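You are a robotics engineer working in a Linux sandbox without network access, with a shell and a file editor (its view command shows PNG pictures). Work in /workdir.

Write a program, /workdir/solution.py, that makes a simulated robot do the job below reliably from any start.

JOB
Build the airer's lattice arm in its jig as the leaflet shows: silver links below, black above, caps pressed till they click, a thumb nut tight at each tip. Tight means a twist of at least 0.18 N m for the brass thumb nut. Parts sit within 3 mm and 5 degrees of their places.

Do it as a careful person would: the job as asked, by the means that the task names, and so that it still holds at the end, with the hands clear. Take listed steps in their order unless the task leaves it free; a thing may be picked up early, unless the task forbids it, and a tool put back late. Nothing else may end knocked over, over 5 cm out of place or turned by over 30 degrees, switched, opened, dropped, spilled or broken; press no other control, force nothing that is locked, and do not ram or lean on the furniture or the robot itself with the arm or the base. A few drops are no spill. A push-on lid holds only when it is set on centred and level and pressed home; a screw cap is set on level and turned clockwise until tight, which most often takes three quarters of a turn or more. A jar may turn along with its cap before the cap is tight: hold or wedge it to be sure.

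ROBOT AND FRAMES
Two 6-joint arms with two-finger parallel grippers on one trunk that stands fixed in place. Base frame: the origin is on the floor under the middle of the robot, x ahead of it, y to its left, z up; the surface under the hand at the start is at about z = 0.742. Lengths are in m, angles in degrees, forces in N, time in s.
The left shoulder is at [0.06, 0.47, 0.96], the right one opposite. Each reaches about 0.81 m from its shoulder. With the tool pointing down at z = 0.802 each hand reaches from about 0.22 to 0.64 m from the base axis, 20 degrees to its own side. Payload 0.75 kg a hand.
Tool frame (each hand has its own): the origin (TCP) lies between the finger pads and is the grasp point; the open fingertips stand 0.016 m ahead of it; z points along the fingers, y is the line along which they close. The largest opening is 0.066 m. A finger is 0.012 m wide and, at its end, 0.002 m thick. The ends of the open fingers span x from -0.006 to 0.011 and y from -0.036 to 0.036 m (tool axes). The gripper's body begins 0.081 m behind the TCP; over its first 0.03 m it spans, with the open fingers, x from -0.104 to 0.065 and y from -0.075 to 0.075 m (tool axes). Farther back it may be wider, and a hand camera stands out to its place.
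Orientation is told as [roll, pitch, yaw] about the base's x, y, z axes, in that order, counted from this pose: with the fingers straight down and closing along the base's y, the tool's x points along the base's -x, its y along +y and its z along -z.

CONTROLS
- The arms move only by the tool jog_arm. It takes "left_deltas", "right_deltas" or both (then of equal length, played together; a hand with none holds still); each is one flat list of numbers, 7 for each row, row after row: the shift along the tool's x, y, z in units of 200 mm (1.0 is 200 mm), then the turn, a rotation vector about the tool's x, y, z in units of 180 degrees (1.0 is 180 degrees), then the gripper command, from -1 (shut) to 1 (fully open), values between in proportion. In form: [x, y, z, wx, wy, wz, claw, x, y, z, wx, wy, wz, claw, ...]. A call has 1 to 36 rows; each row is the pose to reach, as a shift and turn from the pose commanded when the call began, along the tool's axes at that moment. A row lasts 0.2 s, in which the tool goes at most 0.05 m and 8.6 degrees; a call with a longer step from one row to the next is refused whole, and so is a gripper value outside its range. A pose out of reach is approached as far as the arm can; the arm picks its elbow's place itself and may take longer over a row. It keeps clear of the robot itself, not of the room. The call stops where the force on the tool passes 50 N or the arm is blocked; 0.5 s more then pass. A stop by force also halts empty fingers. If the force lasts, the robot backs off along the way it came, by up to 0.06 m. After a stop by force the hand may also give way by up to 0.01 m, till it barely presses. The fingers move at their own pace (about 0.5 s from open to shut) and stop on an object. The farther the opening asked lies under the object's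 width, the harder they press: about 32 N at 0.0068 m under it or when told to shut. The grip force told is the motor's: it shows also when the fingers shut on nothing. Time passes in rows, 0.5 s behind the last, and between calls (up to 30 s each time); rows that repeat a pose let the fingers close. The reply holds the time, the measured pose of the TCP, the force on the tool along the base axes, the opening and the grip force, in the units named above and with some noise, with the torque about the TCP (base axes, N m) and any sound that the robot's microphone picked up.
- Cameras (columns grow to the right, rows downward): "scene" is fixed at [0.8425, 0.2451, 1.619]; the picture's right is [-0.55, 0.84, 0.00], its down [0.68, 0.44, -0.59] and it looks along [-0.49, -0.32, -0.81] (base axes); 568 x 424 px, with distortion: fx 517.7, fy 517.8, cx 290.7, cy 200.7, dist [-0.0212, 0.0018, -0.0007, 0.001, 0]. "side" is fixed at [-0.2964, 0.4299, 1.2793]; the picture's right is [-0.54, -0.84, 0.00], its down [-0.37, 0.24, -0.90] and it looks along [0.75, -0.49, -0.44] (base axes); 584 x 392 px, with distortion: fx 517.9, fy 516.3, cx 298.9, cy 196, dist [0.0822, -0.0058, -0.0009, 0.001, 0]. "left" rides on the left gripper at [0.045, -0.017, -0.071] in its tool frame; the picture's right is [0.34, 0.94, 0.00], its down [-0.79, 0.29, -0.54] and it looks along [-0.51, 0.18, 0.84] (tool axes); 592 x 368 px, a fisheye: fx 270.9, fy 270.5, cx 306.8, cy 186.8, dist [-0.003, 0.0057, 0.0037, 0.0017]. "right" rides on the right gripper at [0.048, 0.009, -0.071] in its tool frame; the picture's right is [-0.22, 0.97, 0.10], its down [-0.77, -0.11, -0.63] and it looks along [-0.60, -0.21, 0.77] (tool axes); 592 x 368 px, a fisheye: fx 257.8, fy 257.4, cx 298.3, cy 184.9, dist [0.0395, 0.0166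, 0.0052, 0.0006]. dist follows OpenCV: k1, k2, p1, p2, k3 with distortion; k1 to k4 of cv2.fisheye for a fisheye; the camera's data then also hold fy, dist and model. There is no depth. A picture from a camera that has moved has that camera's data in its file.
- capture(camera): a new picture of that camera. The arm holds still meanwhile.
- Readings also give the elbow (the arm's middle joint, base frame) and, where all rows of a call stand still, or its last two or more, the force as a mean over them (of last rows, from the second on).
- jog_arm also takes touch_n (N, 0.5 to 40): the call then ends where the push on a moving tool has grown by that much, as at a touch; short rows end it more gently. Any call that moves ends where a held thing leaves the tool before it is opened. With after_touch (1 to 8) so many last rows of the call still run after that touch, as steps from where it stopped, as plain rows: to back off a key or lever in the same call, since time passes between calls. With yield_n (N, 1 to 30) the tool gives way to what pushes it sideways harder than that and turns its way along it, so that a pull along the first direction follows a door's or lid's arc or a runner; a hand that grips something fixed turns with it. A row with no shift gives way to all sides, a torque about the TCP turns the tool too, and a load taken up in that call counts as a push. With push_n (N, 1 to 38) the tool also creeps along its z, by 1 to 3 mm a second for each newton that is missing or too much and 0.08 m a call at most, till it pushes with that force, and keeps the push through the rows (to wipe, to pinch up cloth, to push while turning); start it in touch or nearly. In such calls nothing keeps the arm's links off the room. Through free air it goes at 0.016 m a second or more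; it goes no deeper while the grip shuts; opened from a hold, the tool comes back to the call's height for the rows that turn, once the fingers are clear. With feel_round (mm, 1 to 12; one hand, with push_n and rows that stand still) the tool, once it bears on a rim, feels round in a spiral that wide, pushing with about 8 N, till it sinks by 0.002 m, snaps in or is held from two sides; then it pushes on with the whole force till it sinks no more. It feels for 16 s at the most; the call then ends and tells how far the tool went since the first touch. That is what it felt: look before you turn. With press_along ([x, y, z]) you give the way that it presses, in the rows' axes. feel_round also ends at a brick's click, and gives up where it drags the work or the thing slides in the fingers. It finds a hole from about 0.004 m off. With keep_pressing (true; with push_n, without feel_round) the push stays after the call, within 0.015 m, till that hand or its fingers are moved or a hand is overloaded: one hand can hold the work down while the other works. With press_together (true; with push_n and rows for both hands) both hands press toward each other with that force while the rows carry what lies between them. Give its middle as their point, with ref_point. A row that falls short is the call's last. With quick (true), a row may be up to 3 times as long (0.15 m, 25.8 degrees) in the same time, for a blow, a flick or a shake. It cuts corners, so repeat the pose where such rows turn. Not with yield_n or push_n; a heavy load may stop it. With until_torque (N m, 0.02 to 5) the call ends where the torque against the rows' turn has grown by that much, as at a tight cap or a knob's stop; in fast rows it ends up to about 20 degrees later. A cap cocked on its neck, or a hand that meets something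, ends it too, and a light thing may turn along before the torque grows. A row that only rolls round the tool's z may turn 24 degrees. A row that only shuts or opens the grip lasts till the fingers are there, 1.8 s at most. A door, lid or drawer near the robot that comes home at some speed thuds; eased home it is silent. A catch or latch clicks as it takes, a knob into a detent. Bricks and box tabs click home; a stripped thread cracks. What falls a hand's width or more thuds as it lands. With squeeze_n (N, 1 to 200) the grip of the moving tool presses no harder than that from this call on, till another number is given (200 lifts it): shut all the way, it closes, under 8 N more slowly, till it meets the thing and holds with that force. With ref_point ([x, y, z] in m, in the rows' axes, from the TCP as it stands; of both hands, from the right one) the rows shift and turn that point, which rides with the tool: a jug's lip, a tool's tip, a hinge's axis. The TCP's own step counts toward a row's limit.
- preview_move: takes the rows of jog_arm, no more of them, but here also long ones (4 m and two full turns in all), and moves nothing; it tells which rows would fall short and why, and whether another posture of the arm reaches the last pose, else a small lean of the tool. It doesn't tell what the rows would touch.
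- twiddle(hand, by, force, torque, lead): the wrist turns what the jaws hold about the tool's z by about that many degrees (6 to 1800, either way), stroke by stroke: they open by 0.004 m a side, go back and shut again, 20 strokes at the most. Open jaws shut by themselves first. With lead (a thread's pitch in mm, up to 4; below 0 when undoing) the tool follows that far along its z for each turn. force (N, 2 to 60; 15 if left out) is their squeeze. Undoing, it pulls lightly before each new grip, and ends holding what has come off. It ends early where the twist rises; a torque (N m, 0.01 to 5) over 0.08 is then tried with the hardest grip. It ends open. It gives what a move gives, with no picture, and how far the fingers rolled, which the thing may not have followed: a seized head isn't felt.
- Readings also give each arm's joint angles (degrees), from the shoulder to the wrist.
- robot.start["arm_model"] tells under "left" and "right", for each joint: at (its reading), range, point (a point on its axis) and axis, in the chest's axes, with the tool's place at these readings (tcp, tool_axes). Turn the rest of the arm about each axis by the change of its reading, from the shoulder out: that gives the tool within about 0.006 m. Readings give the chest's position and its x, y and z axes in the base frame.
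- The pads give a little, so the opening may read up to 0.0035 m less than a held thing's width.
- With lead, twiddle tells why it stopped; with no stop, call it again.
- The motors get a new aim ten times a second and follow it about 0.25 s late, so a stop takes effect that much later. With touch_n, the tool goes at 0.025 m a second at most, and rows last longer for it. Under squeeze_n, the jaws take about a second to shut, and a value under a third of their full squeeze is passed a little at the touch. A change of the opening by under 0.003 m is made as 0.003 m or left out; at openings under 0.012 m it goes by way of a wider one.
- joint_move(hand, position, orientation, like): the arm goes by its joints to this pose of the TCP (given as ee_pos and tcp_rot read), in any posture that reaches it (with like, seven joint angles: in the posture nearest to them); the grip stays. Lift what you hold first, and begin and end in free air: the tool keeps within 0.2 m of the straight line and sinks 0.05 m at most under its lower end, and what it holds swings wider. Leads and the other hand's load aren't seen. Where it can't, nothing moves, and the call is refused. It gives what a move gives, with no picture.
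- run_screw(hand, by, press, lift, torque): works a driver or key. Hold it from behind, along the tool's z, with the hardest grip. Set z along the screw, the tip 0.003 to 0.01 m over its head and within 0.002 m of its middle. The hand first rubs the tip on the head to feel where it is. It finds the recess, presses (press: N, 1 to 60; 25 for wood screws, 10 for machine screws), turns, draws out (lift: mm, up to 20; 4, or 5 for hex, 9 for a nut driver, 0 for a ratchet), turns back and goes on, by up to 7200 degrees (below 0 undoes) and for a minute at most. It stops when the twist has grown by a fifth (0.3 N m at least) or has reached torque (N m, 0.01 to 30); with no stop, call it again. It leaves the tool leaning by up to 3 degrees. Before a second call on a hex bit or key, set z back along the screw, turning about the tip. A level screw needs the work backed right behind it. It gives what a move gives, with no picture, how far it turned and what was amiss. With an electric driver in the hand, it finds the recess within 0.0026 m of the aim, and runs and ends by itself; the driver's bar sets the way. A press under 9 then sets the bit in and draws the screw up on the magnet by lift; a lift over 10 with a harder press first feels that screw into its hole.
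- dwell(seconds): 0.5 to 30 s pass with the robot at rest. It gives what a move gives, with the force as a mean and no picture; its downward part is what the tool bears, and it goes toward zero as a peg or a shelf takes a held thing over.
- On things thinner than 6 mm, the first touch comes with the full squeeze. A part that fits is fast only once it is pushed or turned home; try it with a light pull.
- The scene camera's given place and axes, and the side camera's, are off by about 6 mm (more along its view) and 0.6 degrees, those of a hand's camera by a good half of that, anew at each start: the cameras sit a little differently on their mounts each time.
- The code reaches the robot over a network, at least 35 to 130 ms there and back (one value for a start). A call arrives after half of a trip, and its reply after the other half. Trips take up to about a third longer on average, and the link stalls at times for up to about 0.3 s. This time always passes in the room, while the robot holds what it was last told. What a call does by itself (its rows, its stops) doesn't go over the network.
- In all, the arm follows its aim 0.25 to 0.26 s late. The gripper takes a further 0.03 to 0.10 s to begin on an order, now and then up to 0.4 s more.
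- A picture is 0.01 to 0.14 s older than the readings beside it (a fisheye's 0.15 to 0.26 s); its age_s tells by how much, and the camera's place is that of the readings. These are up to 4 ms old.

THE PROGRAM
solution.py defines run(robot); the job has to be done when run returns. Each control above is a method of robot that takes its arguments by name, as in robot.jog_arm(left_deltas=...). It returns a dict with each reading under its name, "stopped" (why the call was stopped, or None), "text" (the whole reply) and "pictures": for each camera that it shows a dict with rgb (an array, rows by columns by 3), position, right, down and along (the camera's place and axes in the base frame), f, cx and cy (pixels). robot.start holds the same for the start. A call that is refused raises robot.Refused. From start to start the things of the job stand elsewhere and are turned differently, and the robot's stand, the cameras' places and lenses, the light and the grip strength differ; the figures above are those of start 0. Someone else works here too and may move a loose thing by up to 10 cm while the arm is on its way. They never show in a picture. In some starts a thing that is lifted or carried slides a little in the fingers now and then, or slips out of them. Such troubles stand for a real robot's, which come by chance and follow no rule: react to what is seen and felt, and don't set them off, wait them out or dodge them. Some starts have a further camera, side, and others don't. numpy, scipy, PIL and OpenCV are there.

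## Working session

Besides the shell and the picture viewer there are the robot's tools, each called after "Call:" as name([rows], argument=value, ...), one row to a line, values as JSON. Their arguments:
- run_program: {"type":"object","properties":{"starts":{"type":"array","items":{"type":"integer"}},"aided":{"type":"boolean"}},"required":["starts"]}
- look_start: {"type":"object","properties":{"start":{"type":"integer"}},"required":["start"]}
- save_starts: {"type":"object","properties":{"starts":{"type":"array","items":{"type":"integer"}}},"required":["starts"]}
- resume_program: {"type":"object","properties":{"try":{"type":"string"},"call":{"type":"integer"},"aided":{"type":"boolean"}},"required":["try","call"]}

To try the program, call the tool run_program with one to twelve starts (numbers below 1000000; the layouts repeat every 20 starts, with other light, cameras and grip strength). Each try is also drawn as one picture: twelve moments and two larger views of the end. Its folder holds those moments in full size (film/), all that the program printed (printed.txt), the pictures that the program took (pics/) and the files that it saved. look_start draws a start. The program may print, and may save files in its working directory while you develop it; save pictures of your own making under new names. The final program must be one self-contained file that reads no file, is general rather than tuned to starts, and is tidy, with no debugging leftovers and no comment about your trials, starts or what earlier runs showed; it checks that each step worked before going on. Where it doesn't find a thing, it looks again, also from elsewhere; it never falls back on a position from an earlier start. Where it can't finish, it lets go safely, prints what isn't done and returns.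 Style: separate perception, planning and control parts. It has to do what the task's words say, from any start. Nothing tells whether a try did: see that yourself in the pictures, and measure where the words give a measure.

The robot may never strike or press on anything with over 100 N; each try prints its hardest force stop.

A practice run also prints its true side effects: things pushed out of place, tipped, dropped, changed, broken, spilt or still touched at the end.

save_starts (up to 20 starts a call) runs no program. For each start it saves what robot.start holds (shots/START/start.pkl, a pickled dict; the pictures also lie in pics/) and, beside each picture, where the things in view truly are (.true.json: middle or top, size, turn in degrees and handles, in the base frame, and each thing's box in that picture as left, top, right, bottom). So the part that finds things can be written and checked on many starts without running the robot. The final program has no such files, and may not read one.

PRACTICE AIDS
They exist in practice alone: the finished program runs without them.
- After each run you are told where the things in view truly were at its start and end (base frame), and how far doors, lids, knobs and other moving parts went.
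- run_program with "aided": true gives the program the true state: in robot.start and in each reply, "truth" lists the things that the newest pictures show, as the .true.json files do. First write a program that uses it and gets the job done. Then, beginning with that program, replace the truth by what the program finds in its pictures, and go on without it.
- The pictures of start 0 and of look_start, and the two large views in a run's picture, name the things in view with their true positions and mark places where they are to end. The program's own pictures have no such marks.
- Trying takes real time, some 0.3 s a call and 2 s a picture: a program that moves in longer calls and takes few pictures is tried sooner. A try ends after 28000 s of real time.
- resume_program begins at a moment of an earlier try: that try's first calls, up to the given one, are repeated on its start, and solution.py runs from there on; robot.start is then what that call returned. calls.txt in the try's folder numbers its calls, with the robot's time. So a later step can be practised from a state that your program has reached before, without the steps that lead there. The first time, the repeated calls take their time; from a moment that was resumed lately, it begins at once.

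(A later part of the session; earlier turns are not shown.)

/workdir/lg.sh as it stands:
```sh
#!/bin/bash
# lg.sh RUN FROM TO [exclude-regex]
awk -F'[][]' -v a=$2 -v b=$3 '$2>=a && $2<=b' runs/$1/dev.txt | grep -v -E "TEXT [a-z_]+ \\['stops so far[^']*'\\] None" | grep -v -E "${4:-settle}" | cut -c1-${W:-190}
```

```bash
cd /workdir && cat src/40_control.py
```

```text
# =============================================================================
# Control
# =============================================================================

class Interrupted(Failed):
    """A call ended before its last row."""


class Microphone:
    """Counts how often caps are heard to snap on and to pop off again."""

    def __init__(self):
        self.snaps = self.pops = 0

    def listen(self, reply):
        sounds = " ".join(line for line in reply["text"].splitlines() if line.startswith("heard"))
        self.snaps += sounds.count("snap")
        self.pops += sounds.count("pop")
        return reply


class Friction:
    """How far a joint's command has to lie from where the joint is to come to rest."""

    FORWARD = np.array([0.13, -0.25, 0.05, 0.16, 0.2, 0.18]) * DEG
    BACKWARD = np.array([-0.13, -2.6, -0.75, -0.16, -0.2, -0.18]) * DEG
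    SCATTER = np.array([0.07, 0.07, 0.17, 0.14, 0.16, 0.2]) * DEG
    LEEWAY = 0.3 * DEG

    def __init__(self, arm):
        self.arm = arm
        self.learnt = np.zeros((3, 6))

    def lead(self, q, ways):
        """The lead at posture q for joints that go forward (1) or backward (-1), or stay (0)."""
        _, points, axes = self.arm.frames(q)
        upper, fore, tool = np.cross([unit(points[2] - points[1]), axes[3], axes[5]], -UP)
        sag = -DEG * np.array([0, (1.2 * upper + 0.8 * fore + 0.16 * tool) @ axes[1] - 1.6,
                               (1.2 * fore + 0.24 * tool) @ axes[2] - 1.08,
                               0.55 * tool @ axes[3], 0.45 * tool @ axes[4], 0])
        drift, forward, backward = self.learnt + [sag, self.FORWARD, self.BACKWARD]
        resting = np.maximum((forward + backward) / 2, forward - 0.6 * DEG)
        return drift + np.select([ways > 0, ways < 0], [forward, backward], resting)

    def learn(self, before, after, aim, ways):
        """Takes in how the joints came to rest after a free move, also those that moved unasked."""
        ways = np.where((ways == 0) & (abs(after - before) > 0.15 * DEG), np.sign(after - before), ways)
        surplus = np.clip(aim - after - self.lead(after, ways), -0.5 * DEG, 0.5 * DEG)
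        moved = (after - before) * ways > 0.06 * DEG
        surplus *= moved | (surplus * ways > 0)
        drift, forward, backward = self.learnt
        self.learnt = np.clip([0.9 * drift + 0.25 * surplus, 0.99 * forward + 0.1 * surplus * (ways > 0),
                               0.99 * backward + 0.1 * surplus * (ways < 0)], -self.LEEWAY, self.LEEWAY)


class Hand:
    """Moves one hand to true poses, making up for the joints' friction and sag."""

    STIFFNESS = np.array([200, 235, 400, 100, 180, 10.4])

    def __init__(self, robot, side, calibration, microphone):
        self.robot, self.side, self.calibration, self.microphone = robot, side, calibration, microphone
        self.arm = calibration.arms[side]
        self.friction = Friction(self.arm)
        self.claw = 1.0
        self.trim = Pose()
        self._read(robot.start)
        self.aim, self.aim_known = self.joints, False

    @property
    def pose(self):
        return self.trim @ self.calibration.tool(self.side, self.joints)

    def seen_at(self, pose):
        """Corrects the hand's pose, for moves nearby, by what its camera showed."""
        self.trim = pose @ self.calibration.tool(self.side, self.joints).inverse()

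    def _posture(self, pose):
        return self.calibration.joints(self.side, self.trim.inverse() @ pose)

    def _rates(self, focus):
        return jacobian(lambda turns: (self.pose @ Pose(focus)).step_to(
            self.trim @ self.calibration.tool(self.side, self.joints + turns) @ Pose(focus)), np.zeros(6), [1e-5] * 6)[1]

    def _read(self, reply):
        self.joints = self.arm.read_joints(reply)
        self.opening = reply[self.side + "_gripper_width"]
        self.force = np.array(reply[self.side + "_force"])  # dbg
        self.twist = reply[self.side + "_moment"][2]
        self.microphone.listen(reply)

    def _lose_aim(self):
        self.aim, self.aim_known = self.joints + self.friction.lead(self.joints, np.zeros(6)), False

    def _regain_aim(self):
        """Makes the commanded pose known again by an absolute move on the spot."""
        if self.aim_known:
            return
        pose = self.arm.pose(self.aim)
        angles = Rotation.from_matrix(pose.R @ rot_y(np.pi)).as_euler("xyz", degrees=True)
        try:
            reply = self.robot.joint_move(hand=self.side, position=pose.p.tolist(), orientation=angles.tolist())
        except self.robot.Refused:
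            return
        self._read(reply)
        self.aim_known = not reply["stopped"]

    def _play(self, aims, rest=0):
        """Commands these joint angles one after the other, then rests for some rows."""
        rows, last = [], self.aim
        for aim in aims:
            step = self.arm.pose(last).step_to(self.arm.pose(aim))
            row_turn = (22 if np.array_equal(aim[:5], last[:5]) else 8) * DEG
            count = int(max(norm(step[:3]) / 0.045, max(norm(step[3:]), *abs(aim - last)) / row_turn)) + 1
            rows += list(np.linspace(last, aim, count + 1)[1:])
            last = aim
        rows += [last] * rest
        for first in range(0, len(rows), 36):
            start, deltas = self.arm.pose(self.aim).inverse(), []
            for aim in rows[first:first + 36]:
                step = start @ self.arm.pose(aim)
                deltas += np.round(np.r_[step.p / 0.2, rotvec(step.R) / np.pi, self.claw], 8).tolist()
            reply = self.robot.jog_arm(**{self.side + "_deltas": deltas})
            self._read(reply)
            self.aim = aim
            if reply["stopped"] or "out of reach" in reply["text"]:
                self._lose_aim()
                raise Interrupted(f"the {self.side} hand was stopped: {reply['stopped'] or 'out of reach'}")

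    def _follow(self, path, rest):
        """Takes the joints along a path of postures."""
        aims, last, ways = [], self.joints, np.zeros(6)
        turned_at = self.joints
        for q in path:
            new = np.where(abs(q - last) > 0.03 * DEG, np.sign(q - last), ways)
            turned_at = np.where(new != ways, last, turned_at)
            if not aims:
                aims.append(last + self.friction.lead(last, new))
            aims.append(q + self.friction.lead(q, new))
            last, ways = q, new
        self._play(aims, rest)
        self.friction.learn(turned_at, self.joints, self.aim, ways * (abs(last - turned_at) > 0.5 * DEG))

    def travel(self, goal):
        """Goes through free air to a pose, turning about the vertical the way that the wrist allows."""
        self._regain_aim()
        self.trim = Pose()
        start, turns = self.pose, self._posture(goal) - self.joints
        by_joints = turns[0] - turns[5]
        yaw = by_joints + wrap(Pose(R=goal.R @ start.R.T).yaw - by_joints)
        tilt = rotvec(rot_z(-yaw) @ goal.R @ start.R.T)
        count = int(max(norm(goal.p - start.p) / 0.025, np.hypot(yaw, norm(tilt)) / (5 * DEG))) + 2
        shares = (1 - np.cos(np.linspace(0, np.pi, count + 1)[1:])) / 2
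        self._follow([self._posture(Pose(start.p + share * (goal.p - start.p),
                                         rot_z(share * yaw) @ rot(share * tilt) @ start.R))
                      for share in shares], rest=2)
        self._regain_aim()

    def glide(self, goal, focus=(0, 0, 0), pace=0.008, turn_pace=4 * DEG, rest=1):
        """Moves to a pose so that the focus, a point of the tool, goes in a straight line."""
        start, end = self.pose @ Pose(focus), goal @ Pose(focus)
        step = start.step_to(end)
        count = int(max(norm(step[:3]) / pace, norm(step[3:]) / turn_pace)) + 1
        poses = (start.nudged(step * k / count) @ Pose(focus).inverse() for k in range(1, count + 1))
        self._follow([self._posture(pose) for pose in poses], rest)

    def miss(self, goal, focus):
        """The shift of the focus and the turn that are left to a goal."""
        return (self.pose @ Pose(focus)).step_to(goal @ Pose(focus))

    def nudge(self, miss, focus, tolerance, free=True):
        """One small move, by those joints that make up most of the miss for the least scatter."""
        rates = self._rates(focus) / tolerance[:, None]
        wanted = miss / tolerance
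        best, turns = np.inf, None
        for chosen in grid(*[[0, 1]] * 6)[1:]:
            part = rates * chosen
            trial = np.linalg.solve(part.T @ part + np.eye(6) / (4 * DEG) ** 2, part.T @ wanted)
            left = abs(part @ trial - wanted)
            cost = np.sum(left ** 2 + 10 * np.maximum(0, left - 0.7) ** 2) + np.sum((part * Friction.SCATTER) ** 2)
            if cost < best:
                best, turns = cost, trial
        before, ways = self.joints, np.sign(turns)
        self._play([before + turns + self.friction.lead(before, ways)])
        if free:
            self.friction.learn(before, self.joints, self.aim, ways)

    def settle(self, goal, focus, tolerance, tries=16):
        """Nudges until the miss is within the tolerance, which widens slowly; tells if it got there."""
        for attempt in range(tries):
            miss = self.miss(goal, focus)
            share = miss / tolerance
            dbg('  settle',miss[:3]*1e3,miss[3:]/DEG)
            if max(norm(share[:2]), abs(share[2:]).max()) < 1 + 0.6 * attempt / tries:
                return True
            self.nudge(miss, focus, tolerance)
        return False

    def sink(self, goal, focus, tolerance, stride=2.5 * MM):
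        """Goes down toward a goal in short steps until something bears the hand; tells the height left."""
        stalls, miss = 0, self.miss(goal, focus)
        while stalls < 3 and miss[2] < 1.5 * MM:
            before = miss[2]
            miss[2] = -stride * (1 + 0.7 * stalls)
            self.nudge(miss, focus, tolerance, free=False)
            miss = self.miss(goal, focus)
            dbg('  sink',miss[:3]*1e3,miss[3:]/DEG,self.force)
            stalls = stalls + 1 if miss[2] - before < 0.5 * MM else 0
        return -miss[2]

    def press(self, pose, force, sideways=(0, 0)):
        """Presses down, and sideways, with so many newtons at the pose's place and the hand's present height."""
        q = self._posture(pose.raised(self.pose.p[2] - pose.p[2]))
        levers = self.trim.R @ self.calibration.base().R @ self.arm.rates(q, Fingers.PAD)[:3]
        ways = -np.sign(levers[2]) * (abs(levers[2]) > 0.03)
        self._play([q + self.friction.lead(q, ways) + np.r_[sideways, -force] @ levers / self.STIFFNESS])

    def unwind(self):
        """Rolls the wrist anticlockwise, as far as it goes."""
        self._play([np.r_[self.aim[:5], -160 * DEG]])

    def wind(self, centre, lead, stride, torque):
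        """Screws clockwise about an upright axis, as far as the wrist goes; tells if the torque was reached."""
        start, focus, angle, twists = self.pose, self.pose.inverse()(centre), 0, [0, 0, 0]
        while self.joints[5] < 145 * DEG and angle < 2 * np.pi:
            angle += min(stride, 162 * DEG - self.joints[5]) if twists[-1] < 0.45 * torque else 5 * DEG
            screwed = Pose(centre, rot_z(-angle)).raised(-lead * angle / (2 * np.pi))
            self.glide(screwed @ start.shifted(-centre), focus, turn_pace=7.2 * DEG, rest=0)
            twists.append(self.twist)
            dbg('  wind', round(angle / DEG), self.twist, round((self.aim - self.joints)[5] / DEG, 2), self.force, round(self.opening * 1e3, 1))
            if self.twist > torque or min(twists[-4:]) > 0.75 * torque:
                return True
        return False

    def open_to(self, opening):
        self.claw = float(np.clip(2 * opening / HandCamera.FULL_OPENING - 1, -1, 1))
        self._play([self.aim], rest=2)

    def holds(self, thing):
        return self.claw == -1 and -5 * MM < self.opening - thing.width < 1.5 * MM


class Rig:
    """Both hands and their cameras.  One hand at a time is over the bench."""

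    BENCH_LEVEL = 0.757
    PICTURE_AGE = 0.26

    def __init__(self, robot):
        self.robot, self.microphone, self.side = robot, Microphone(), None
        self.calibration = Calibration({side: ArmModel(side, robot.start) for side in SIDES})
        self.hands = {side: Hand(robot, side, self.calibration, self.microphone) for side in SIDES}
        self.cameras = {side: HandCamera(side, robot.start, self.calibration) for side in SIDES}

    @property
    def hand(self):
        return self.hands[self.side]

    def _capture(self, camera):
        """A picture from after the last move had ended."""
        time.sleep(self.PICTURE_AGE)
        return self.microphone.listen(self.robot.capture(camera=camera))["pictures"][camera]

    def _park(self, side):
        self.hands[side].travel(self.calibration.base() @ mirrored(side, 0.3, 0.36, 0.93, -20, 0))

    def get_bearings(self):
        """Finds the jig roughly with the fixed cameras, once the hands are out of their way."""
        first = {side: (self.robot.start["pictures"][side], hand.joints, hand.opening)
                 for side, hand in self.hands.items()}
        for side in SIDES:
            self._park(side)
        cameras = [camera for camera in ("scene", "side") if camera in self.robot.start["pictures"]]
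        for names in (cameras, cameras + list(SIDES)):
            pictures = [Picture(self._capture(name)) for name in names]
            rough = find_jig([View(picture, picture.told) for picture in pictures], self.BENCH_LEVEL)
            if rough:
                break
        else:
            raise Failed("the jig was not found")
        self.calibration.rough_jig = rough
        for side in SIDES:
            self.cameras[side].view(*first[side], things=())

    def use(self, side):
        """Parks the hand that is over the bench, unless it is this one."""
        if self.side not in (None, side):
            self._park(self.side)
        self.side = side

    def look(self, things=(), held=None):
        """A view from where the hand is."""
        view = self.cameras[self.side].view(self._capture(self.side), self.hand.joints, self.hand.opening, things, held)
        self.hand.seen_at(view.tool)
        keep(self, view, things, held)  # dbg
        return view

    def look_from(self, side, tool, things=()):
        """A view from a pose, or from as near to it as the hand gets."""
        self.use(side)
        with contextlib.suppress(Interrupted):
            self.hand.travel(tool)
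        return self.look(things)
```

```bash
cd /workdir && cat src/50_job.py; cat rec.py
```

```text
# =============================================================================
# The job
# =============================================================================

class Scout:
    """Takes the cameras round to find the things."""

    OVER_JIG = [(-0.01, 0.05, 0.12, -45, 22), (0, 0.12, 0.09, -90, 15), (0, 0.15, 0.08, 45, 0)]
    OVER_KIT = [(-0.13, 0.07, 0.17, 0, -6), (-0.03, 0.28, 0.18, 0, -16), (-0.04, 0.34, 0.14, -90, 0)]
    ROUND = grid([-0.16, 0], [-0.36, -0.22, -0.07, 0.07, 0.22, 0.36], [0])

    def __init__(self, rig, planner):
        self.rig, self.planner, self.bench = rig, planner, None

    def survey(self):
        """Calibrates both hands over the jig, and finds the board and the kit."""
        left, right = ([self.rig.look_from(side, mirrored(side, *pose))
                        for pose in self.OVER_JIG + self.OVER_KIT][len(self.OVER_JIG):] for side in SIDES)
        overviews = left[:2] + right[:2]
        self.bench = Bench(Board(overviews, self.rig.calibration.jig))
        for shape in Bench.KIT:
            for views in (left[1:], right[1:]) if shape.is_link else (overviews, right[:2] + left[:2]):
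                self.bench.note_level_things(shape, views)
            self._follow_leads(shape, overviews, [])
        return self.bench

    def _follow_leads(self, shape, views, tried):
        """Has a close look at the likeliest places in the views while things of this shape are missing."""
        count = self.bench.missing(shape)
        leads = [lead for view in views for lead in itertools.islice(self.bench.leads(shape, view), 2 * count)]
        for score, lead in sorted(leads, key=lambda lead: -lead[0]):
            known = [other for other in self.bench.things + tried if other.shape is shape]
            if self.bench.missing(shape) and all(norm((lead.middle - other.middle)[:2]) > 0.01 for other in known):
                dbg('follow', shape.name, ps(lead.pose), round(score, 2))
                tried.append(lead)
                self.inspect(lead)

    def inspect(self, guess):
        """Looks closely at a place, and notes the thing if it lies there."""
        views = []
        for _ in range(2 if guess.shape.is_link else 3):
            viewpoint = self.planner.viewpoint(guess, self.rig.side, views)
            if not viewpoint:
                return
            views.append(self.rig.look_from(*viewpoint, self.bench.things))
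            if len(views) == 1:
                leads = itertools.islice(self.bench.leads(guess.shape, views[0]), 8)
                guess = min((lead for _, lead in leads if guess.distance(lead.middle) < 0.04), default=None,
                            key=lambda lead: norm(lead.middle - guess.middle))
                if not guess:
                    return
        self.bench.identify(guess, views)

    def search(self, near):
        """Looks round a point, and then farther and farther from it, until nothing is missing."""
        tried = []
        for point in [near, *sorted(self.ROUND, key=lambda point: norm(point - near))]:
            view = self.rig.look_from(*self.planner.lookout(point, self.rig.side), self.bench.things)
            self.bench.review(view)
            for shape in Bench.KIT:
                self._follow_leads(shape, [view], tried)
            if not any(map(self.bench.missing, Bench.KIT)):
                return

    def seated_link(self, goal):
        """The link as two views show it in its seat, or None if it doesn't sit there."""
        things = self.bench.things + [goal]
        views = [self.rig.look(things)]
        views.append(self.rig.look_from(*self.planner.viewpoint(goal, self.rig.side, views), things))
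        return self.bench.seated(goal, views)


class Fitter:
    """Takes a thing, brings it to its place and fixes it there."""

    CLICK_FORCES = range(2, 43, 4)
    TIGHT = 0.32
    FEELERS = np.array([0, 0, 1.2, -1.2, 2.2]) * MM

    def __init__(self, rig, planner, bench):
        self.rig, self.planner, self.bench = rig, planner, bench
        self.held = self.origin = None

    def _confirm(self, thing):
        if not self.bench.confirm(thing, self.rig.look(self.bench.things)):
            raise Failed(f"the {thing.shape.name} does not lie as it was seen")

    def take(self, move):
        """Shuts the fingers on the thing, with a look from above and another from close by."""
        self.rig.use(move.side)
        hand, thing, opening = self.rig.hand, move.thing, Planner.opening(move.thing)
        thing.pose = move.start.pose

        def tool():
            return off_ground(thing.pose @ move.grip, opening, self.bench.board)

        def over(height):
            return tool().shifted(move.aside).raised(height)

        hand.travel(above(over(0) @ Pose((0.015 * thing.shape.is_link, 0, 0))))
        self._confirm(thing)
        hand.open_to(opening)
        hand.glide(over(16 * MM))
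        hand.settle(over(16 * MM), Fingers.PAD, spread(1.2, 3, 1.5, 1.5))
        self._confirm(thing)
        self.bench.forget(thing)
        hand.glide(over(3 * MM), pace=4 * MM)
        if hand.miss(tool(), Fingers.PAD)[2] > -7 * MM:
            hand.settle(tool(), Fingers.PAD, spread(0.6, 0.5, 1, 1))
        if norm(hand.miss(tool(), Fingers.PAD)[:3]) > 2.5 * MM:
            raise Failed(f"the fingers did not get round the {thing.shape.name}")
        before = hand.pose
        hand.open_to(0)
        dbg('shut', round(hand.opening * 1e3, 1), round(thing.width * 1e3, 1), hand.miss(tool(), Fingers.PAD)[:3] * 1e3)
        if not hand.holds(thing):
            raise Failed(f"the fingers missed the {thing.shape.name}")
        self.held = pinched(thing, before.raised(min(0, hand.pose.p[2] - before.p[2])))
        if move.aside.any():
            hand.glide(over(2 * MM), pace=4 * MM)

    def _track(self, just_taken=False):
        """Checks that the thing is still in the fingers, and sees how it sits there."""
        if not self.rig.hand.holds(self.held):
            raise Failed(f"the {self.held.shape.name} slipped out of the fingers")
        self.held = in_hand(self.held, self.rig.look(self.bench.things, self.held), just_taken)

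    def _tool_at(self, goal):
        return goal.pose @ self.held.pose.inverse()

    def bring(self, goal, snug):
        """Lifts the held thing and lowers it at the goal.

        A snug goal has pins or sockets to meet.  If they are missed, the hand feels to and fro along the
        line of its camera's sight, in which the thing's place is least sure.
        """
        hand = self.rig.hand
        self.origin = hand.pose
        hand.glide(self.origin.raised(12 * MM), pace=4 * MM)
        self._track(just_taken=True)
        hand.glide(above(self.origin))
        hand.travel(above(self._tool_at(goal)))
        entry = Obstacles(self.bench.board, self.bench.things).entry(goal)
        tolerance = spread(0.4, 1, 0.8, 0.35) if goal.shape.is_link else spread(0.35, 1, 1.5, 10)
        tolerance = tolerance * (1 if snug else 3)
        for feeler in self.FEELERS:
            hand.glide(self._tool_at(goal).raised(entry + 7 * MM), self.held.pose.p)
            self._track()
            tool, focus = self._tool_at(goal), self.held.pose.p
            tool = tool.shifted(feeler * rot_z(tool.yaw)[:, 0])
            hand.settle(tool.raised(entry + 4.5 * MM), focus, 2 * tolerance)
            hand.settle(tool.raised(entry + 2.5 * MM), focus, tolerance)
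            left = hand.sink(tool, focus, tolerance)
            dbg('left', round(left * 1e3, 1), 'entry', round(entry * 1e3, 1))
            if left < goal.shape.slack or not snug:
                self.origin = None
                return
        raise Failed(f"the {goal.shape.name} did not go down in its place")

    def click(self, pose, snaps_before):
        """Presses a cap harder and harder until it snaps on or the fingers slip down it, and leans against drift."""
        hand, sideways = self.rig.hand, np.zeros(2)
        with contextlib.suppress(Interrupted):
            for force in self.CLICK_FORCES:
                miss = hand.miss(pose, Fingers.PAD)
                dbg('  press', force - 4, miss[:3] * 1e3, hand.force, sideways)
                if self.rig.microphone.snaps > snaps_before or miss[2] > 3 * MM:
                    break
                sideways += 4 / MM * (miss - np.clip(miss, -0.5 * MM, 0.5 * MM))[:2]
                hand.press(pose, force, sideways)

    def stamp(self, move):
        """Presses a cap on its pin with the shut fingertips, which push harder than the pads can by friction."""
        self.rig.use(move.side)
        hand, cap, snaps = self.rig.hand, move.thing, self.rig.microphone.snaps
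        tool = move.start.pose @ move.grip
        hand.travel(above(tool))
        self._confirm(cap)
        cap.pose = move.start.pose
        hand.open_to(0)
        hand.glide(tool.raised(7 * MM))
        hand.settle(tool.raised(5 * MM), Fingers.CORNER, spread(0.6, 1, 2, 5))
        self.click(tool, snaps)
        self.release()

    def tighten(self, goal):
        """Runs the held nut down its stud, stroke by stroke; tells if it got tight on the link."""
        hand = self.rig.hand
        grip = self.planner.grips(hand.side, goal)[0][1]
        hand.press(hand.pose, 0)
        centre = hand.pose(self.held.pose.p)
        self.held = goal.at(grip.inverse())
        for _ in range(14):
            hand.open_to(0.05)
            hand.unwind()
            guess = goal.at(Pose(np.r_[goal.pose.p[:2], centre[2]]))
            sighting = Sighting(guess, [self.rig.look(self.bench.things + [guess])], (), spread(0.5, 3, 0.5, 1))
            dbg('NUT', ps(sighting.thing.pose), ps(goal.pose), sighting.count, round(sighting.share, 2))
            if sighting.share < 0.4:
                return False
            centre = sighting.thing.pose.p
            hand.settle(Pose(centre, rot_z((hand.pose @ self.held.pose).yaw)) @ grip, self.held.pose.p,
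                        spread(0.5, 0.7, 1, 5))
            hand.open_to(0)
            if not hand.holds(goal):
                return False
            nearly_down = centre[2] - goal.pose.p[2] < 3.6 * MM
            if hand.wind(centre, NUT.lead, (14 if nearly_down else 80) * DEG, self.TIGHT) and nearly_down:
                return True
        return False

    def release(self):
        """Opens the fingers and draws them up; gives the thing that they held, as it was left."""
        hand = self.rig.hand
        tool, held, self.held, self.origin = hand.pose, self.held, None, None
        hand.press(tool, 2 if held and held.shape is CAP else 0)
        hand.open_to(Planner.opening(held) if held else hand.opening + 6 * MM)
        hand.glide(tool.raised(20 * MM), pace=5 * MM)
        hand.claw = 1.0
        hand.glide(above(tool.raised(22 * MM)), rest=2)
        self.rig.calibration.loosen(0.5 * MM)
        return held and Thing(held.shape, tool @ held.pose, held.scale)

    def let_go(self):
        """Frees the hand after a trouble; a thing that it carries goes back where it came from."""
        hand, origin, self.origin = self.rig.hand, self.origin, None
        if origin and hand.holds(self.held):
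            hand.glide(above(hand.pose))
            hand.travel(above(origin))
            hand.glide(origin.raised(10 * MM))
            hand.sink(origin, Fingers.PAD, spread(1, 1, 2, 2))
        self.release()


class Job:
    """Follows the leaflet step by step."""

    ATTEMPTS = 12

    def __init__(self, robot):
        self.troubles = Failed, robot.Refused
        self.rig = Rig(robot)
        self.planner = Planner(self.rig.calibration)
        self.scout = Scout(self.rig, self.planner)
        self.bench = self.fitter = None

    @property
    def open_steps(self):
        return [step for step in LEAFLET if not self.bench or step not in self.bench.fitted]

    @property
    def clicks_wanting(self):
        """By how many the fitted caps outnumber those that, by ear, have snapped on and stayed on."""
        fitted = sum(step.shape is CAP and step not in self.open_steps for step in LEAFLET)
        return fitted - self.rig.microphone.snaps + self.rig.microphone.pops

    def build(self):
        """Tries each step until it is done; after a trouble it frees the hand and looks where things are now."""
        self.rig.get_bearings()
        self.bench = self.scout.survey()
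        self.fitter = Fitter(self.rig, self.planner, self.bench)
        self.go_on()  # dbg
    def go_on(self):  # dbg
        attempts, trouble = Counter(), None
        while self.open_steps:
            step = self.open_steps[0]
            attempts[step] or snapshot(self)  # dbg
            attempts[step] += 1
            if attempts[step] > self.ATTEMPTS:
                raise Failed(trouble or f"no {step.shape.name} could be brought to its place")
            try:
                if trouble:
                    self.fitter.let_go()
                if trouble or self.bench.missing(step.shape):
                    self.scout.search(self.rig.hand.pose.p)
                trouble = None
                self._advance(self.open_steps[0])
                self._make_up_clicks()
            except self.troubles as error:
                dbg('!!! TROUBLE', error)
                trouble = error
                self.planner.setbacks.append((self.rig.side, self.rig.hand.pose))

    def _advance(self, step):
        """Makes the next move of a step: into the arm, or to a spot from where that is easier."""
        goal = seat(step, self.bench)
        move = self.planner.next_move(goal, self.bench)
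        final = move.goal.sits_in(goal)
        dbg('=== PLAN', goal.shape.name, move.side, round(move.cost, 1), 'lean', round(180 - move.grip.tilt / DEG), move.grip.p * 1e3, final, ps(move.start.pose), ps(move.goal.pose))
        self.fitter.take(move)
        snaps = self.rig.microphone.snaps
        if not move.start.sits_in(goal):
            self.fitter.bring(move.goal, snug=final)
        if final:
            self.bench.fitted[step] = self._fix(move.goal, snaps)
            self.planner.setbacks.clear()
        else:
            self.scout.inspect(self.fitter.release())

    def _fix(self, goal, snaps_before):
        """Finishes the fitting of the held thing and lets go of it; gives the thing as it sits."""
        if goal.shape is CAP:
            self.fitter.click(self.rig.hand.pose, snaps_before)
            self.fitter.release()
            return goal
        if goal.shape is NUT:
            tight = False
            with contextlib.suppress(Interrupted):
                tight = self.fitter.tighten(goal)
            nut = self.fitter.release()
            if not tight:
                self.bench.loose.append(nut)
                raise Failed("a thumb nut is on its stud but not tight")
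            return goal
        self.fitter.release()
        link = self.scout.seated_link(goal)
        if not link:
            raise Failed(f"the {goal.shape.name} does not sit in its place")
        return link

    def _make_up_clicks(self):
        """While a cap has not snapped on or has popped off, stamps the latest a few times and then the others."""
        caps = [cap for cap in reversed(self.bench.fitted.values()) if cap.shape is CAP]
        for cap in 3 * caps[:1] + caps:
            if self.clicks_wanting > 0:
                for move in self.planner.stamps(cap, self.bench)[:1]:
                    dbg('=== STAMP', move.side, round(move.cost, 1), 'lean', round(180 - move.grip.tilt / DEG), ps(move.start.pose))
                    self.fitter.stamp(move)

    def withdraw(self):
        if self.fitter:
            self.fitter.let_go()
        self.rig.use(None)

    def report(self):
        left = Counter(step.shape for step in self.open_steps)
        left[CAP] += max(0, self.clicks_wanting)
        if +left:
            return "Not fitted: " + ", ".join(f"{count} x {shape.name}" for shape, count in (+left).items()) + "."
        return "The lattice arm is built: 8 links seated, 8 caps clicked, 2 thumb nuts tight."


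def run(robot):
    job = Job(robot)
    for part in (job.build, job.withdraw):
        try:
            part()
        except job.troubles as trouble:
            print(f"Stopped: {trouble}.")
    print(job.report())

# ---- dev recorder ----
import pickle as _pk, time as _tm, traceback as _tb
np.set_printoptions(precision=2,legacy='1.25',suppress=True,linewidth=200)
_OUT=open('dev.txt','w')
def dbg(*a):
    print(f'[{len(Rec.log)-1}]',*a,file=_OUT,flush=True)
    if a[0]=='!!! TROUBLE': print(len(Rec.log)-1,*a[1:])
class Rec:
    log=[]
    def __init__(s,robot): s.r=robot; s.start=robot.start; s.Refused=robot.Refused; s.log.append(('start',{},robot.start))
    def __getattr__(s,name):
        def call(**k):
            try: r=getattr(s.r,name)(**k)
            except s.r.Refused as e: dbg('REFUSED',name,e); raise
            s.log.append((name,k,r))
            extra=[l for l in r['text'].split('\n') if not l.startswith(('time_s','left_','right_','chest','taken','stops so far')) and 'joints allow' not in l]
            if extra or r['stopped']: dbg('TEXT',name,extra,r['stopped'])
            return r
        return call
_run=run
def run(robot):
    try: _run(Rec(robot))
    except Exception: dbg(_tb.format_exc()); print(_tb.format_exc()[-600:])
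    finally: dbg('cpu',_tm.process_time()); _pk.dump(Rec.log,open('log.pkl','wb')); _pk.dump(_KEEP,open('keep.pkl','wb'))
def ps(p): return '(%.1f %.1f %.1f y%.1f t%.1f)'%(*(p.p*1e3),p.yaw/DEG,p.tilt/DEG)
_KEEP={}
def _raw(t): return t and (t.shape.name,t.pose.p,t.pose.R,t.scale)
def keep(rig,v,things,held):
    C=rig.cameras[rig.side]; d=rig.calibration.tool(rig.side,rig.hand.joints).step_to(v.tool)
    dbg('look',rig.side,C.saw_jig,C.fit.count,round(C.fit.share,2),d[:3]*1e3,d[3:]/DEG)
    _KEEP[len(Rec.log)-1]=dict(cam=(v.camera.p,v.camera.R),tool=(v.tool.p,v.tool.R),things=[_raw(t) for t in things],held=_raw(held),usable=np.packbits(v.picture.usable),white=v.picture.white)
class _P(_pk.Pickler):
    def persistent_id(s,o):
        if isinstance(o,Rec): return 'robot'
        if o is s.refused: return 'refused'
        if isinstance(o,type) and globals().get(o.__name__) is o: return o.__name__
        if isinstance(o,np.ndarray) and o.size>1e5:
            if id(o) not in _BIG: _BIG[id(o)]=(len(_BIG),o); np.savez_compressed(f'big{len(_BIG)-1}.npz',a=np.clip(o+.5*(o.dtype!=np.uint8),0,255).astype(np.uint8))
            return ('big',_BIG[id(o)][0],str(o.dtype))
        for n in('JIG','CAP','NUT','LONG_SILVER','SHORT_SILVER','LONG_BLACK','SHORT_BLACK'):
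            if o is globals()[n]: return n
_BIG={}
def snapshot(J):
    with open(f'snap{len(Rec.log)-1}.pkl','wb') as f: p=_P(f); p.refused=J.troubles[1]; p.dump(J)
    dbg('SNAP',len(J.bench.fitted))
def upgrade(J):
    m=J.rig.microphone
    if hasattr(m,'clicks'): m.snaps,m.pops=m.clicks,0; del m.clicks
    for h in J.rig.hands.values():
        f=h.friction
        if not hasattr(f,'learnt'): f.learnt=np.array([f.drift,f.forward-f.FORWARD,f.backward-f.BACKWARD])
def restore(robot,path):
    class U(_pk.Unpickler):
        def persistent_load(s,n):
            if isinstance(n,tuple): return np.load(path[:path.rindex('/')]+f'/big{n[1]}.npz')['a'].astype(n[2])
            return robot if n=='robot' else robot.Refused if n=='refused' else globals()[n]
    return U(open(path,'rb')).load()
if globals().get('SNAP'):
    def _run(robot):
        J=restore(robot,SNAP); upgrade(J); del LEAFLET[len(J.bench.fitted)+STEPS:]
        try: J.go_on()
        finally: J.withdraw()
if globals().get('DROP'):
    _rng=None; _armed=[False]; _bring=Fitter.bring; _travel=Hand.travel; _count=Counter()
    def _b(s,goal,snug):
        global _rng
        _rng=_rng or np.random.default_rng(int(abs(Rec.log[0][2]['left_ee_pos'][0])*1e4))
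        key=(goal.shape.name,*np.round(goal.middle[:2],2)); _armed[0]=snug and not _count[key] and _rng.random()<DROP; _count[key]+=1
        try: return _bring(s,goal,snug)
        finally: _armed[0]=False
    def _t(s,goal):
        if _armed[0]: _armed[0]='go'
        return _travel(s,goal)
    def _jog(s,**k):
        if _armed[0]=='go':
            _armed[0]=False; key=next(iter(k)); r=np.reshape(k[key],(-1,7)); n=int(_rng.uniform(.3,.85)*(len(r)-4))
            r[n:n+3,6]=2*(Rec.log[-1][2][key[:-7]+'_gripper_width']+.012)/.066-1; k[key]=r.ravel().tolist(); dbg('INJECTED DROP at row',n,'of',len(r)); print(len(Rec.log),'injected drop')
        return Rec.__getattr__(s,'jog_arm')(**k)
    Fitter.bring=_b; Hand.travel=_t; Rec.jog_arm=_jog
```

```bash
cd /workdir && ls runs | tail -8; ls runs/027_start40 | head -30; ./lg.sh 027_start40 0 9999 'settle|sink|wind|press' | grep -n -i -E 'nut|PLAN|INJECT|TROUBLE' | tail -60; cat t45.py
```

```text
023_start40
023_start41
023_start42
023_start43
024_start40
025_start40
026_start40
027_start40
big0.npz
big1.npz
big10.npz
big11.npz
big12.npz
big13.npz
big14.npz
big15.npz
big16.npz
big17.npz
big18.npz
big19.npz
big2.npz
big20.npz
big21.npz
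big22.npz
big23.npz
big24.npz
big25.npz
big26.npz
big27.npz
big28.npz
big29.npz
big3.npz
big30.npz
big31.npz
big32.npz
big33.npz
big34.npz
big35.npz
166:[387] !!! TROUBLE the cap slipped out of the fingers
174:[400] === PLAN cap right 0.6 lean 10 [ 1.23  0.   19.31] True (-88.9 -38.6 -6.4 y51.5 t0.0) (0.6 -57.1 21.5 y60.0 t0.0)
190:[451] === PLAN cap right 0.2 lean 5 [ 2.41  0.   18.77] True (-105.4 -66.6 -6.6 y60.0 t0.0) (48.6 -114.3 21.5 y45.0 t0.0)
198:[463] INJECTED DROP at row 2 of 11
199:[465] !!! TROUBLE the cap slipped out of the fingers
208:[481] === PLAN cap right 0.5 lean 10 [ 1.23  0.   19.31] True (-98.9 -71.7 -6.4 y55.4 t0.0) (48.6 -114.3 21.5 y60.0 t0.0)
224:[539] === PLAN cap right 0.0 lean 0 [ 3.5  0.  18.1] True (-136.9 -91.4 -6.4 y60.0 t0.0) (-47.1 -113.9 21.5 y45.0 t0.0)
232:[557] INJECTED DROP at row 3 of 8
233:[559] !!! TROUBLE the cap slipped out of the fingers
241:[573] === PLAN cap right 0.3 lean 5 [ 2.41  0.   18.77] True (-113.2 -100.5 -6.5 y58.0 t0.0) (-47.1 -113.9 21.5 y60.0 t0.0)
260:[656] === PLAN thumb nut left 0.2 lean 0 [ 3.5  0.  19.1] True (-159.3 198.1 -6.2 y-60.0 t0.0) (0.3 171.4 21.5 y-45.0 t0.0)
262:[659] confirm thumb nut 45 0.96 [ 0.35  1.04 -0.12] [0.04 0.07 0.  ] [-0.  0. -0.] 1.0
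264:[663] confirm thumb nut 52 1.0 [ 0.18 -0.05  0.08] [0.23 0.04 0.  ] [ 0. -0.  0.] 1.0
268:[672] INJECTED DROP at row 3 of 11
269:[674] !!! TROUBLE the thumb nut slipped out of the fingers
273:[684] follow thumb nut (-152.0 232.0 -6.3 y0.0 t0.0) 0.59
277:[691] identify thumb nut [(94, 0.73, '(-151.8 231.0 -8.8 y-2.0 t2.5)'), (94, 0.76, '(-152.4 231.3 -8.8 y-1.1 t8.9)'), (92, 0.72, '(-151.5 231.3 -8.2 y-1.1 t0.0)')]
279:[691] === PLAN thumb nut left 0.2 lean 0 [ 3.5  0.  19.1] True (-151.5 231.3 -8.2 y-46.1 t0.0) (0.3 171.4 21.5 y15.0 t0.0)
281:[693] confirm thumb nut 35 0.74 [-0.08  0.06 -0.47] [ 0.03  0.17 -0.  ] [-0.  0.  0.] 1.0
283:[697] confirm thumb nut 36 0.71 [ 0.07 -0.13  0.04] [0.25 0.03 0.  ] [ 0. -0.  0.] 1.0
291:[721] NUT (-0.2 170.8 25.5 y-0.0 t0.1) (0.3 171.4 21.5 y15.0 t0.0) 6 0.12
292:[725] !!! TROUBLE a thumb nut is on its stud but not tight
294:[732] GONE thumb nut (6.0 169.1 30.6 y108.3 t9.0) False
295:[732] follow thumb nut (70.0 164.0 -6.3 y0.0 t0.0) 0.6
299:[738] identify thumb nut [(102, 0.78, '(64.1 166.2 -1.8 y3.9 t2.8)'), (102, 0.78, '(64.1 166.2 -1.8 y3.9 t2.8)'), (97, 0.75, '(64.3 166.4 -1.9 y3.9 t0.0)')]
301:[738] === PLAN thumb nut left 0.6 lean 0 [ 3.5  0.  19.1] True (64.3 166.4 -1.9 y-41.1 t0.0) (0.3 171.4 21.5 y15.0 t0.0)
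303:[740] confirm thumb nut 39 0.81 [ 0.03 -0.02  0.03] [ 0.13 -0.06  0.  ] [ 0. -0. -0.] 1.0
305:[743] confirm thumb nut 39 0.75 [-0.12  0.08  0.02] [0.03 0.04 0.  ] [0. 0. 0.] 1.0
313:[769] NUT (0.7 171.2 25.7 y0.0 t0.0) (0.3 171.4 21.5 y15.0 t0.0) 38 0.72
315:[781] NUT (0.2 170.9 25.0 y0.0 t0.1) (0.3 171.4 21.5 y15.0 t0.0) 37 0.71
317:[814] NUT (0.1 171.1 24.2 y0.0 t0.0) (0.3 171.4 21.5 y15.0 t0.0) 38 0.72
319:[842] NUT (-0.0 171.2 23.6 y-0.0 t0.0) (0.3 171.4 21.5 y15.0 t0.0) 39 0.74
321:[875] NUT (0.1 171.6 22.6 y-0.0 t0.1) (0.3 171.4 21.5 y15.0 t0.0) 35 0.66
323:[908] NUT (0.7 171.3 21.4 y0.0 t0.0) (0.3 171.4 21.5 y15.0 t0.0) 39 0.74
325:[942] NUT (0.7 171.3 20.3 y0.0 t0.0) (0.3 171.4 21.5 y15.0 t0.0) 36 0.71
327:[975] NUT (0.1 171.0 19.7 y0.0 t0.0) (0.3 171.4 21.5 y15.0 t0.0) 37 0.71
329:[996] === PLAN thumb nut right 0.0 lean 0 [ 3.5  0.  19.1] True (-138.2 -174.1 -6.5 y45.0 t0.0) (1.0 -171.1 21.5 y30.0 t0.0)
331:[999] confirm thumb nut 49 0.98 [ 0.12 -1.69 -0.65] [-0.02 -0.27  0.  ] [ 0.  0. -0.] 1.0
333:[1002] confirm thumb nut 40 0.78 [ 0.42  0.22 -0.46] [ 0.33 -0.14  0.  ] [-0. -0.  0.] 1.0
337:[1013] INJECTED DROP at row 4 of 10
338:[1015] !!! TROUBLE the thumb nut slipped out of the fingers
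342:[1025] follow thumb nut (-114.0 -184.0 -6.3 y0.0 t0.0) 0.28
346:[1032] identify thumb nut [(106, 0.78, '(-118.5 -185.1 -9.1 y-2.4 t8.4)'), (106, 0.78, '(-118.5 -185.1 -9.1 y-2.4 t8.4)'), (76, 0.56, '(-117.7 -186.4 -7.7 y-2.4 t0.0)')]
348:[1032] === PLAN thumb nut right 1.6 lean 0 [ 3.5  0.  19.1] True (-118.5 -185.1 -9.1 y117.3 t8.4) (1.0 -171.1 21.5 y60.0 t0.0)
350:[1035] confirm thumb nut 36 0.71 [0.03 0.1  0.06] [-0.85  0.55  0.  ] [-0.   -0.   -0.01] 0.61
352:[1038] confirm thumb nut 31 0.58 [ 0.78 -0.45  0.12] [-0.33  0.06  0.  ] [-0.   -0.   -0.02] 0.72
357:[1045] !!! TROUBLE the right hand was stopped: stopped in row 15 (right hand): the held thing left the tool; the commanded pose is now the measured one
359:[1052] follow thumb nut (-24.0 -170.0 -6.3 y0.0 t0.0) 0.55
363:[1059] identify thumb nut [(112, 0.94, '(-26.6 -169.7 1.3 y0.0 t2.8)'), (113, 0.95, '(-26.7 -169.7 1.3 y-0.8 t2.6)'), (106, 0.91, '(-26.7 -170.0 1.3 y-0.8 t0.0)')]
365:[1059] === PLAN thumb nut right 3.4 lean 0 [ 3.5  0.  19.1] True (-26.7 -170.0 1.3 y44.2 t0.0) (1.0 -171.1 21.5 y60.0 t0.0)
367:[1061] confirm thumb nut 42 0.98 [0.06 0.06 0.04] [0.11 0.   0.  ] [ 0. -0. -0.] 1.0
369:[1065] confirm thumb nut 44 1.0 [-0.09  0.01  0.04] [0.07 0.04 0.  ] [0. 0. 0.] 1.0
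377:[1111] NUT (0.9 -171.5 29.9 y-0.0 t0.0) (1.0 -171.1 21.5 y60.0 t0.0) 45 0.87
379:[1122] NUT (1.0 -172.0 28.8 y0.0 t0.1) (1.0 -171.1 21.5 y60.0 t0.0) 47 0.89
381:[1133] NUT (1.4 -171.8 27.7 y0.0 t0.2) (1.0 -171.1 21.5 y60.0 t0.0) 47 0.9
383:[1145] NUT (1.2 -172.0 27.0 y-0.0 t0.1) (1.0 -171.1 21.5 y60.0 t0.0) 48 0.92
385:[1158] NUT (1.4 -171.9 25.9 y0.0 t0.1) (1.0 -171.1 21.5 y60.0 t0.0) 46 0.88
387:[1170] NUT (1.2 -171.9 25.2 y0.0 t0.2) (1.0 -171.1 21.5 y60.0 t0.0) 48 0.91
389:[1184] NUT (1.3 -171.9 24.1 y0.0 t0.2) (1.0 -171.1 21.5 y60.0 t0.0) 49 0.94
391:[1211] NUT (1.3 -171.9 23.3 y-0.0 t0.2) (1.0 -171.1 21.5 y60.0 t0.0) 45 0.87
from dev import *
R=Run(sys.argv[1]); ids=[int(a) for a in sys.argv[2:]]
show(R,[min(R.K,key=lambda k:abs(k-i)) for i in ids],n=2,s=1.4)
```

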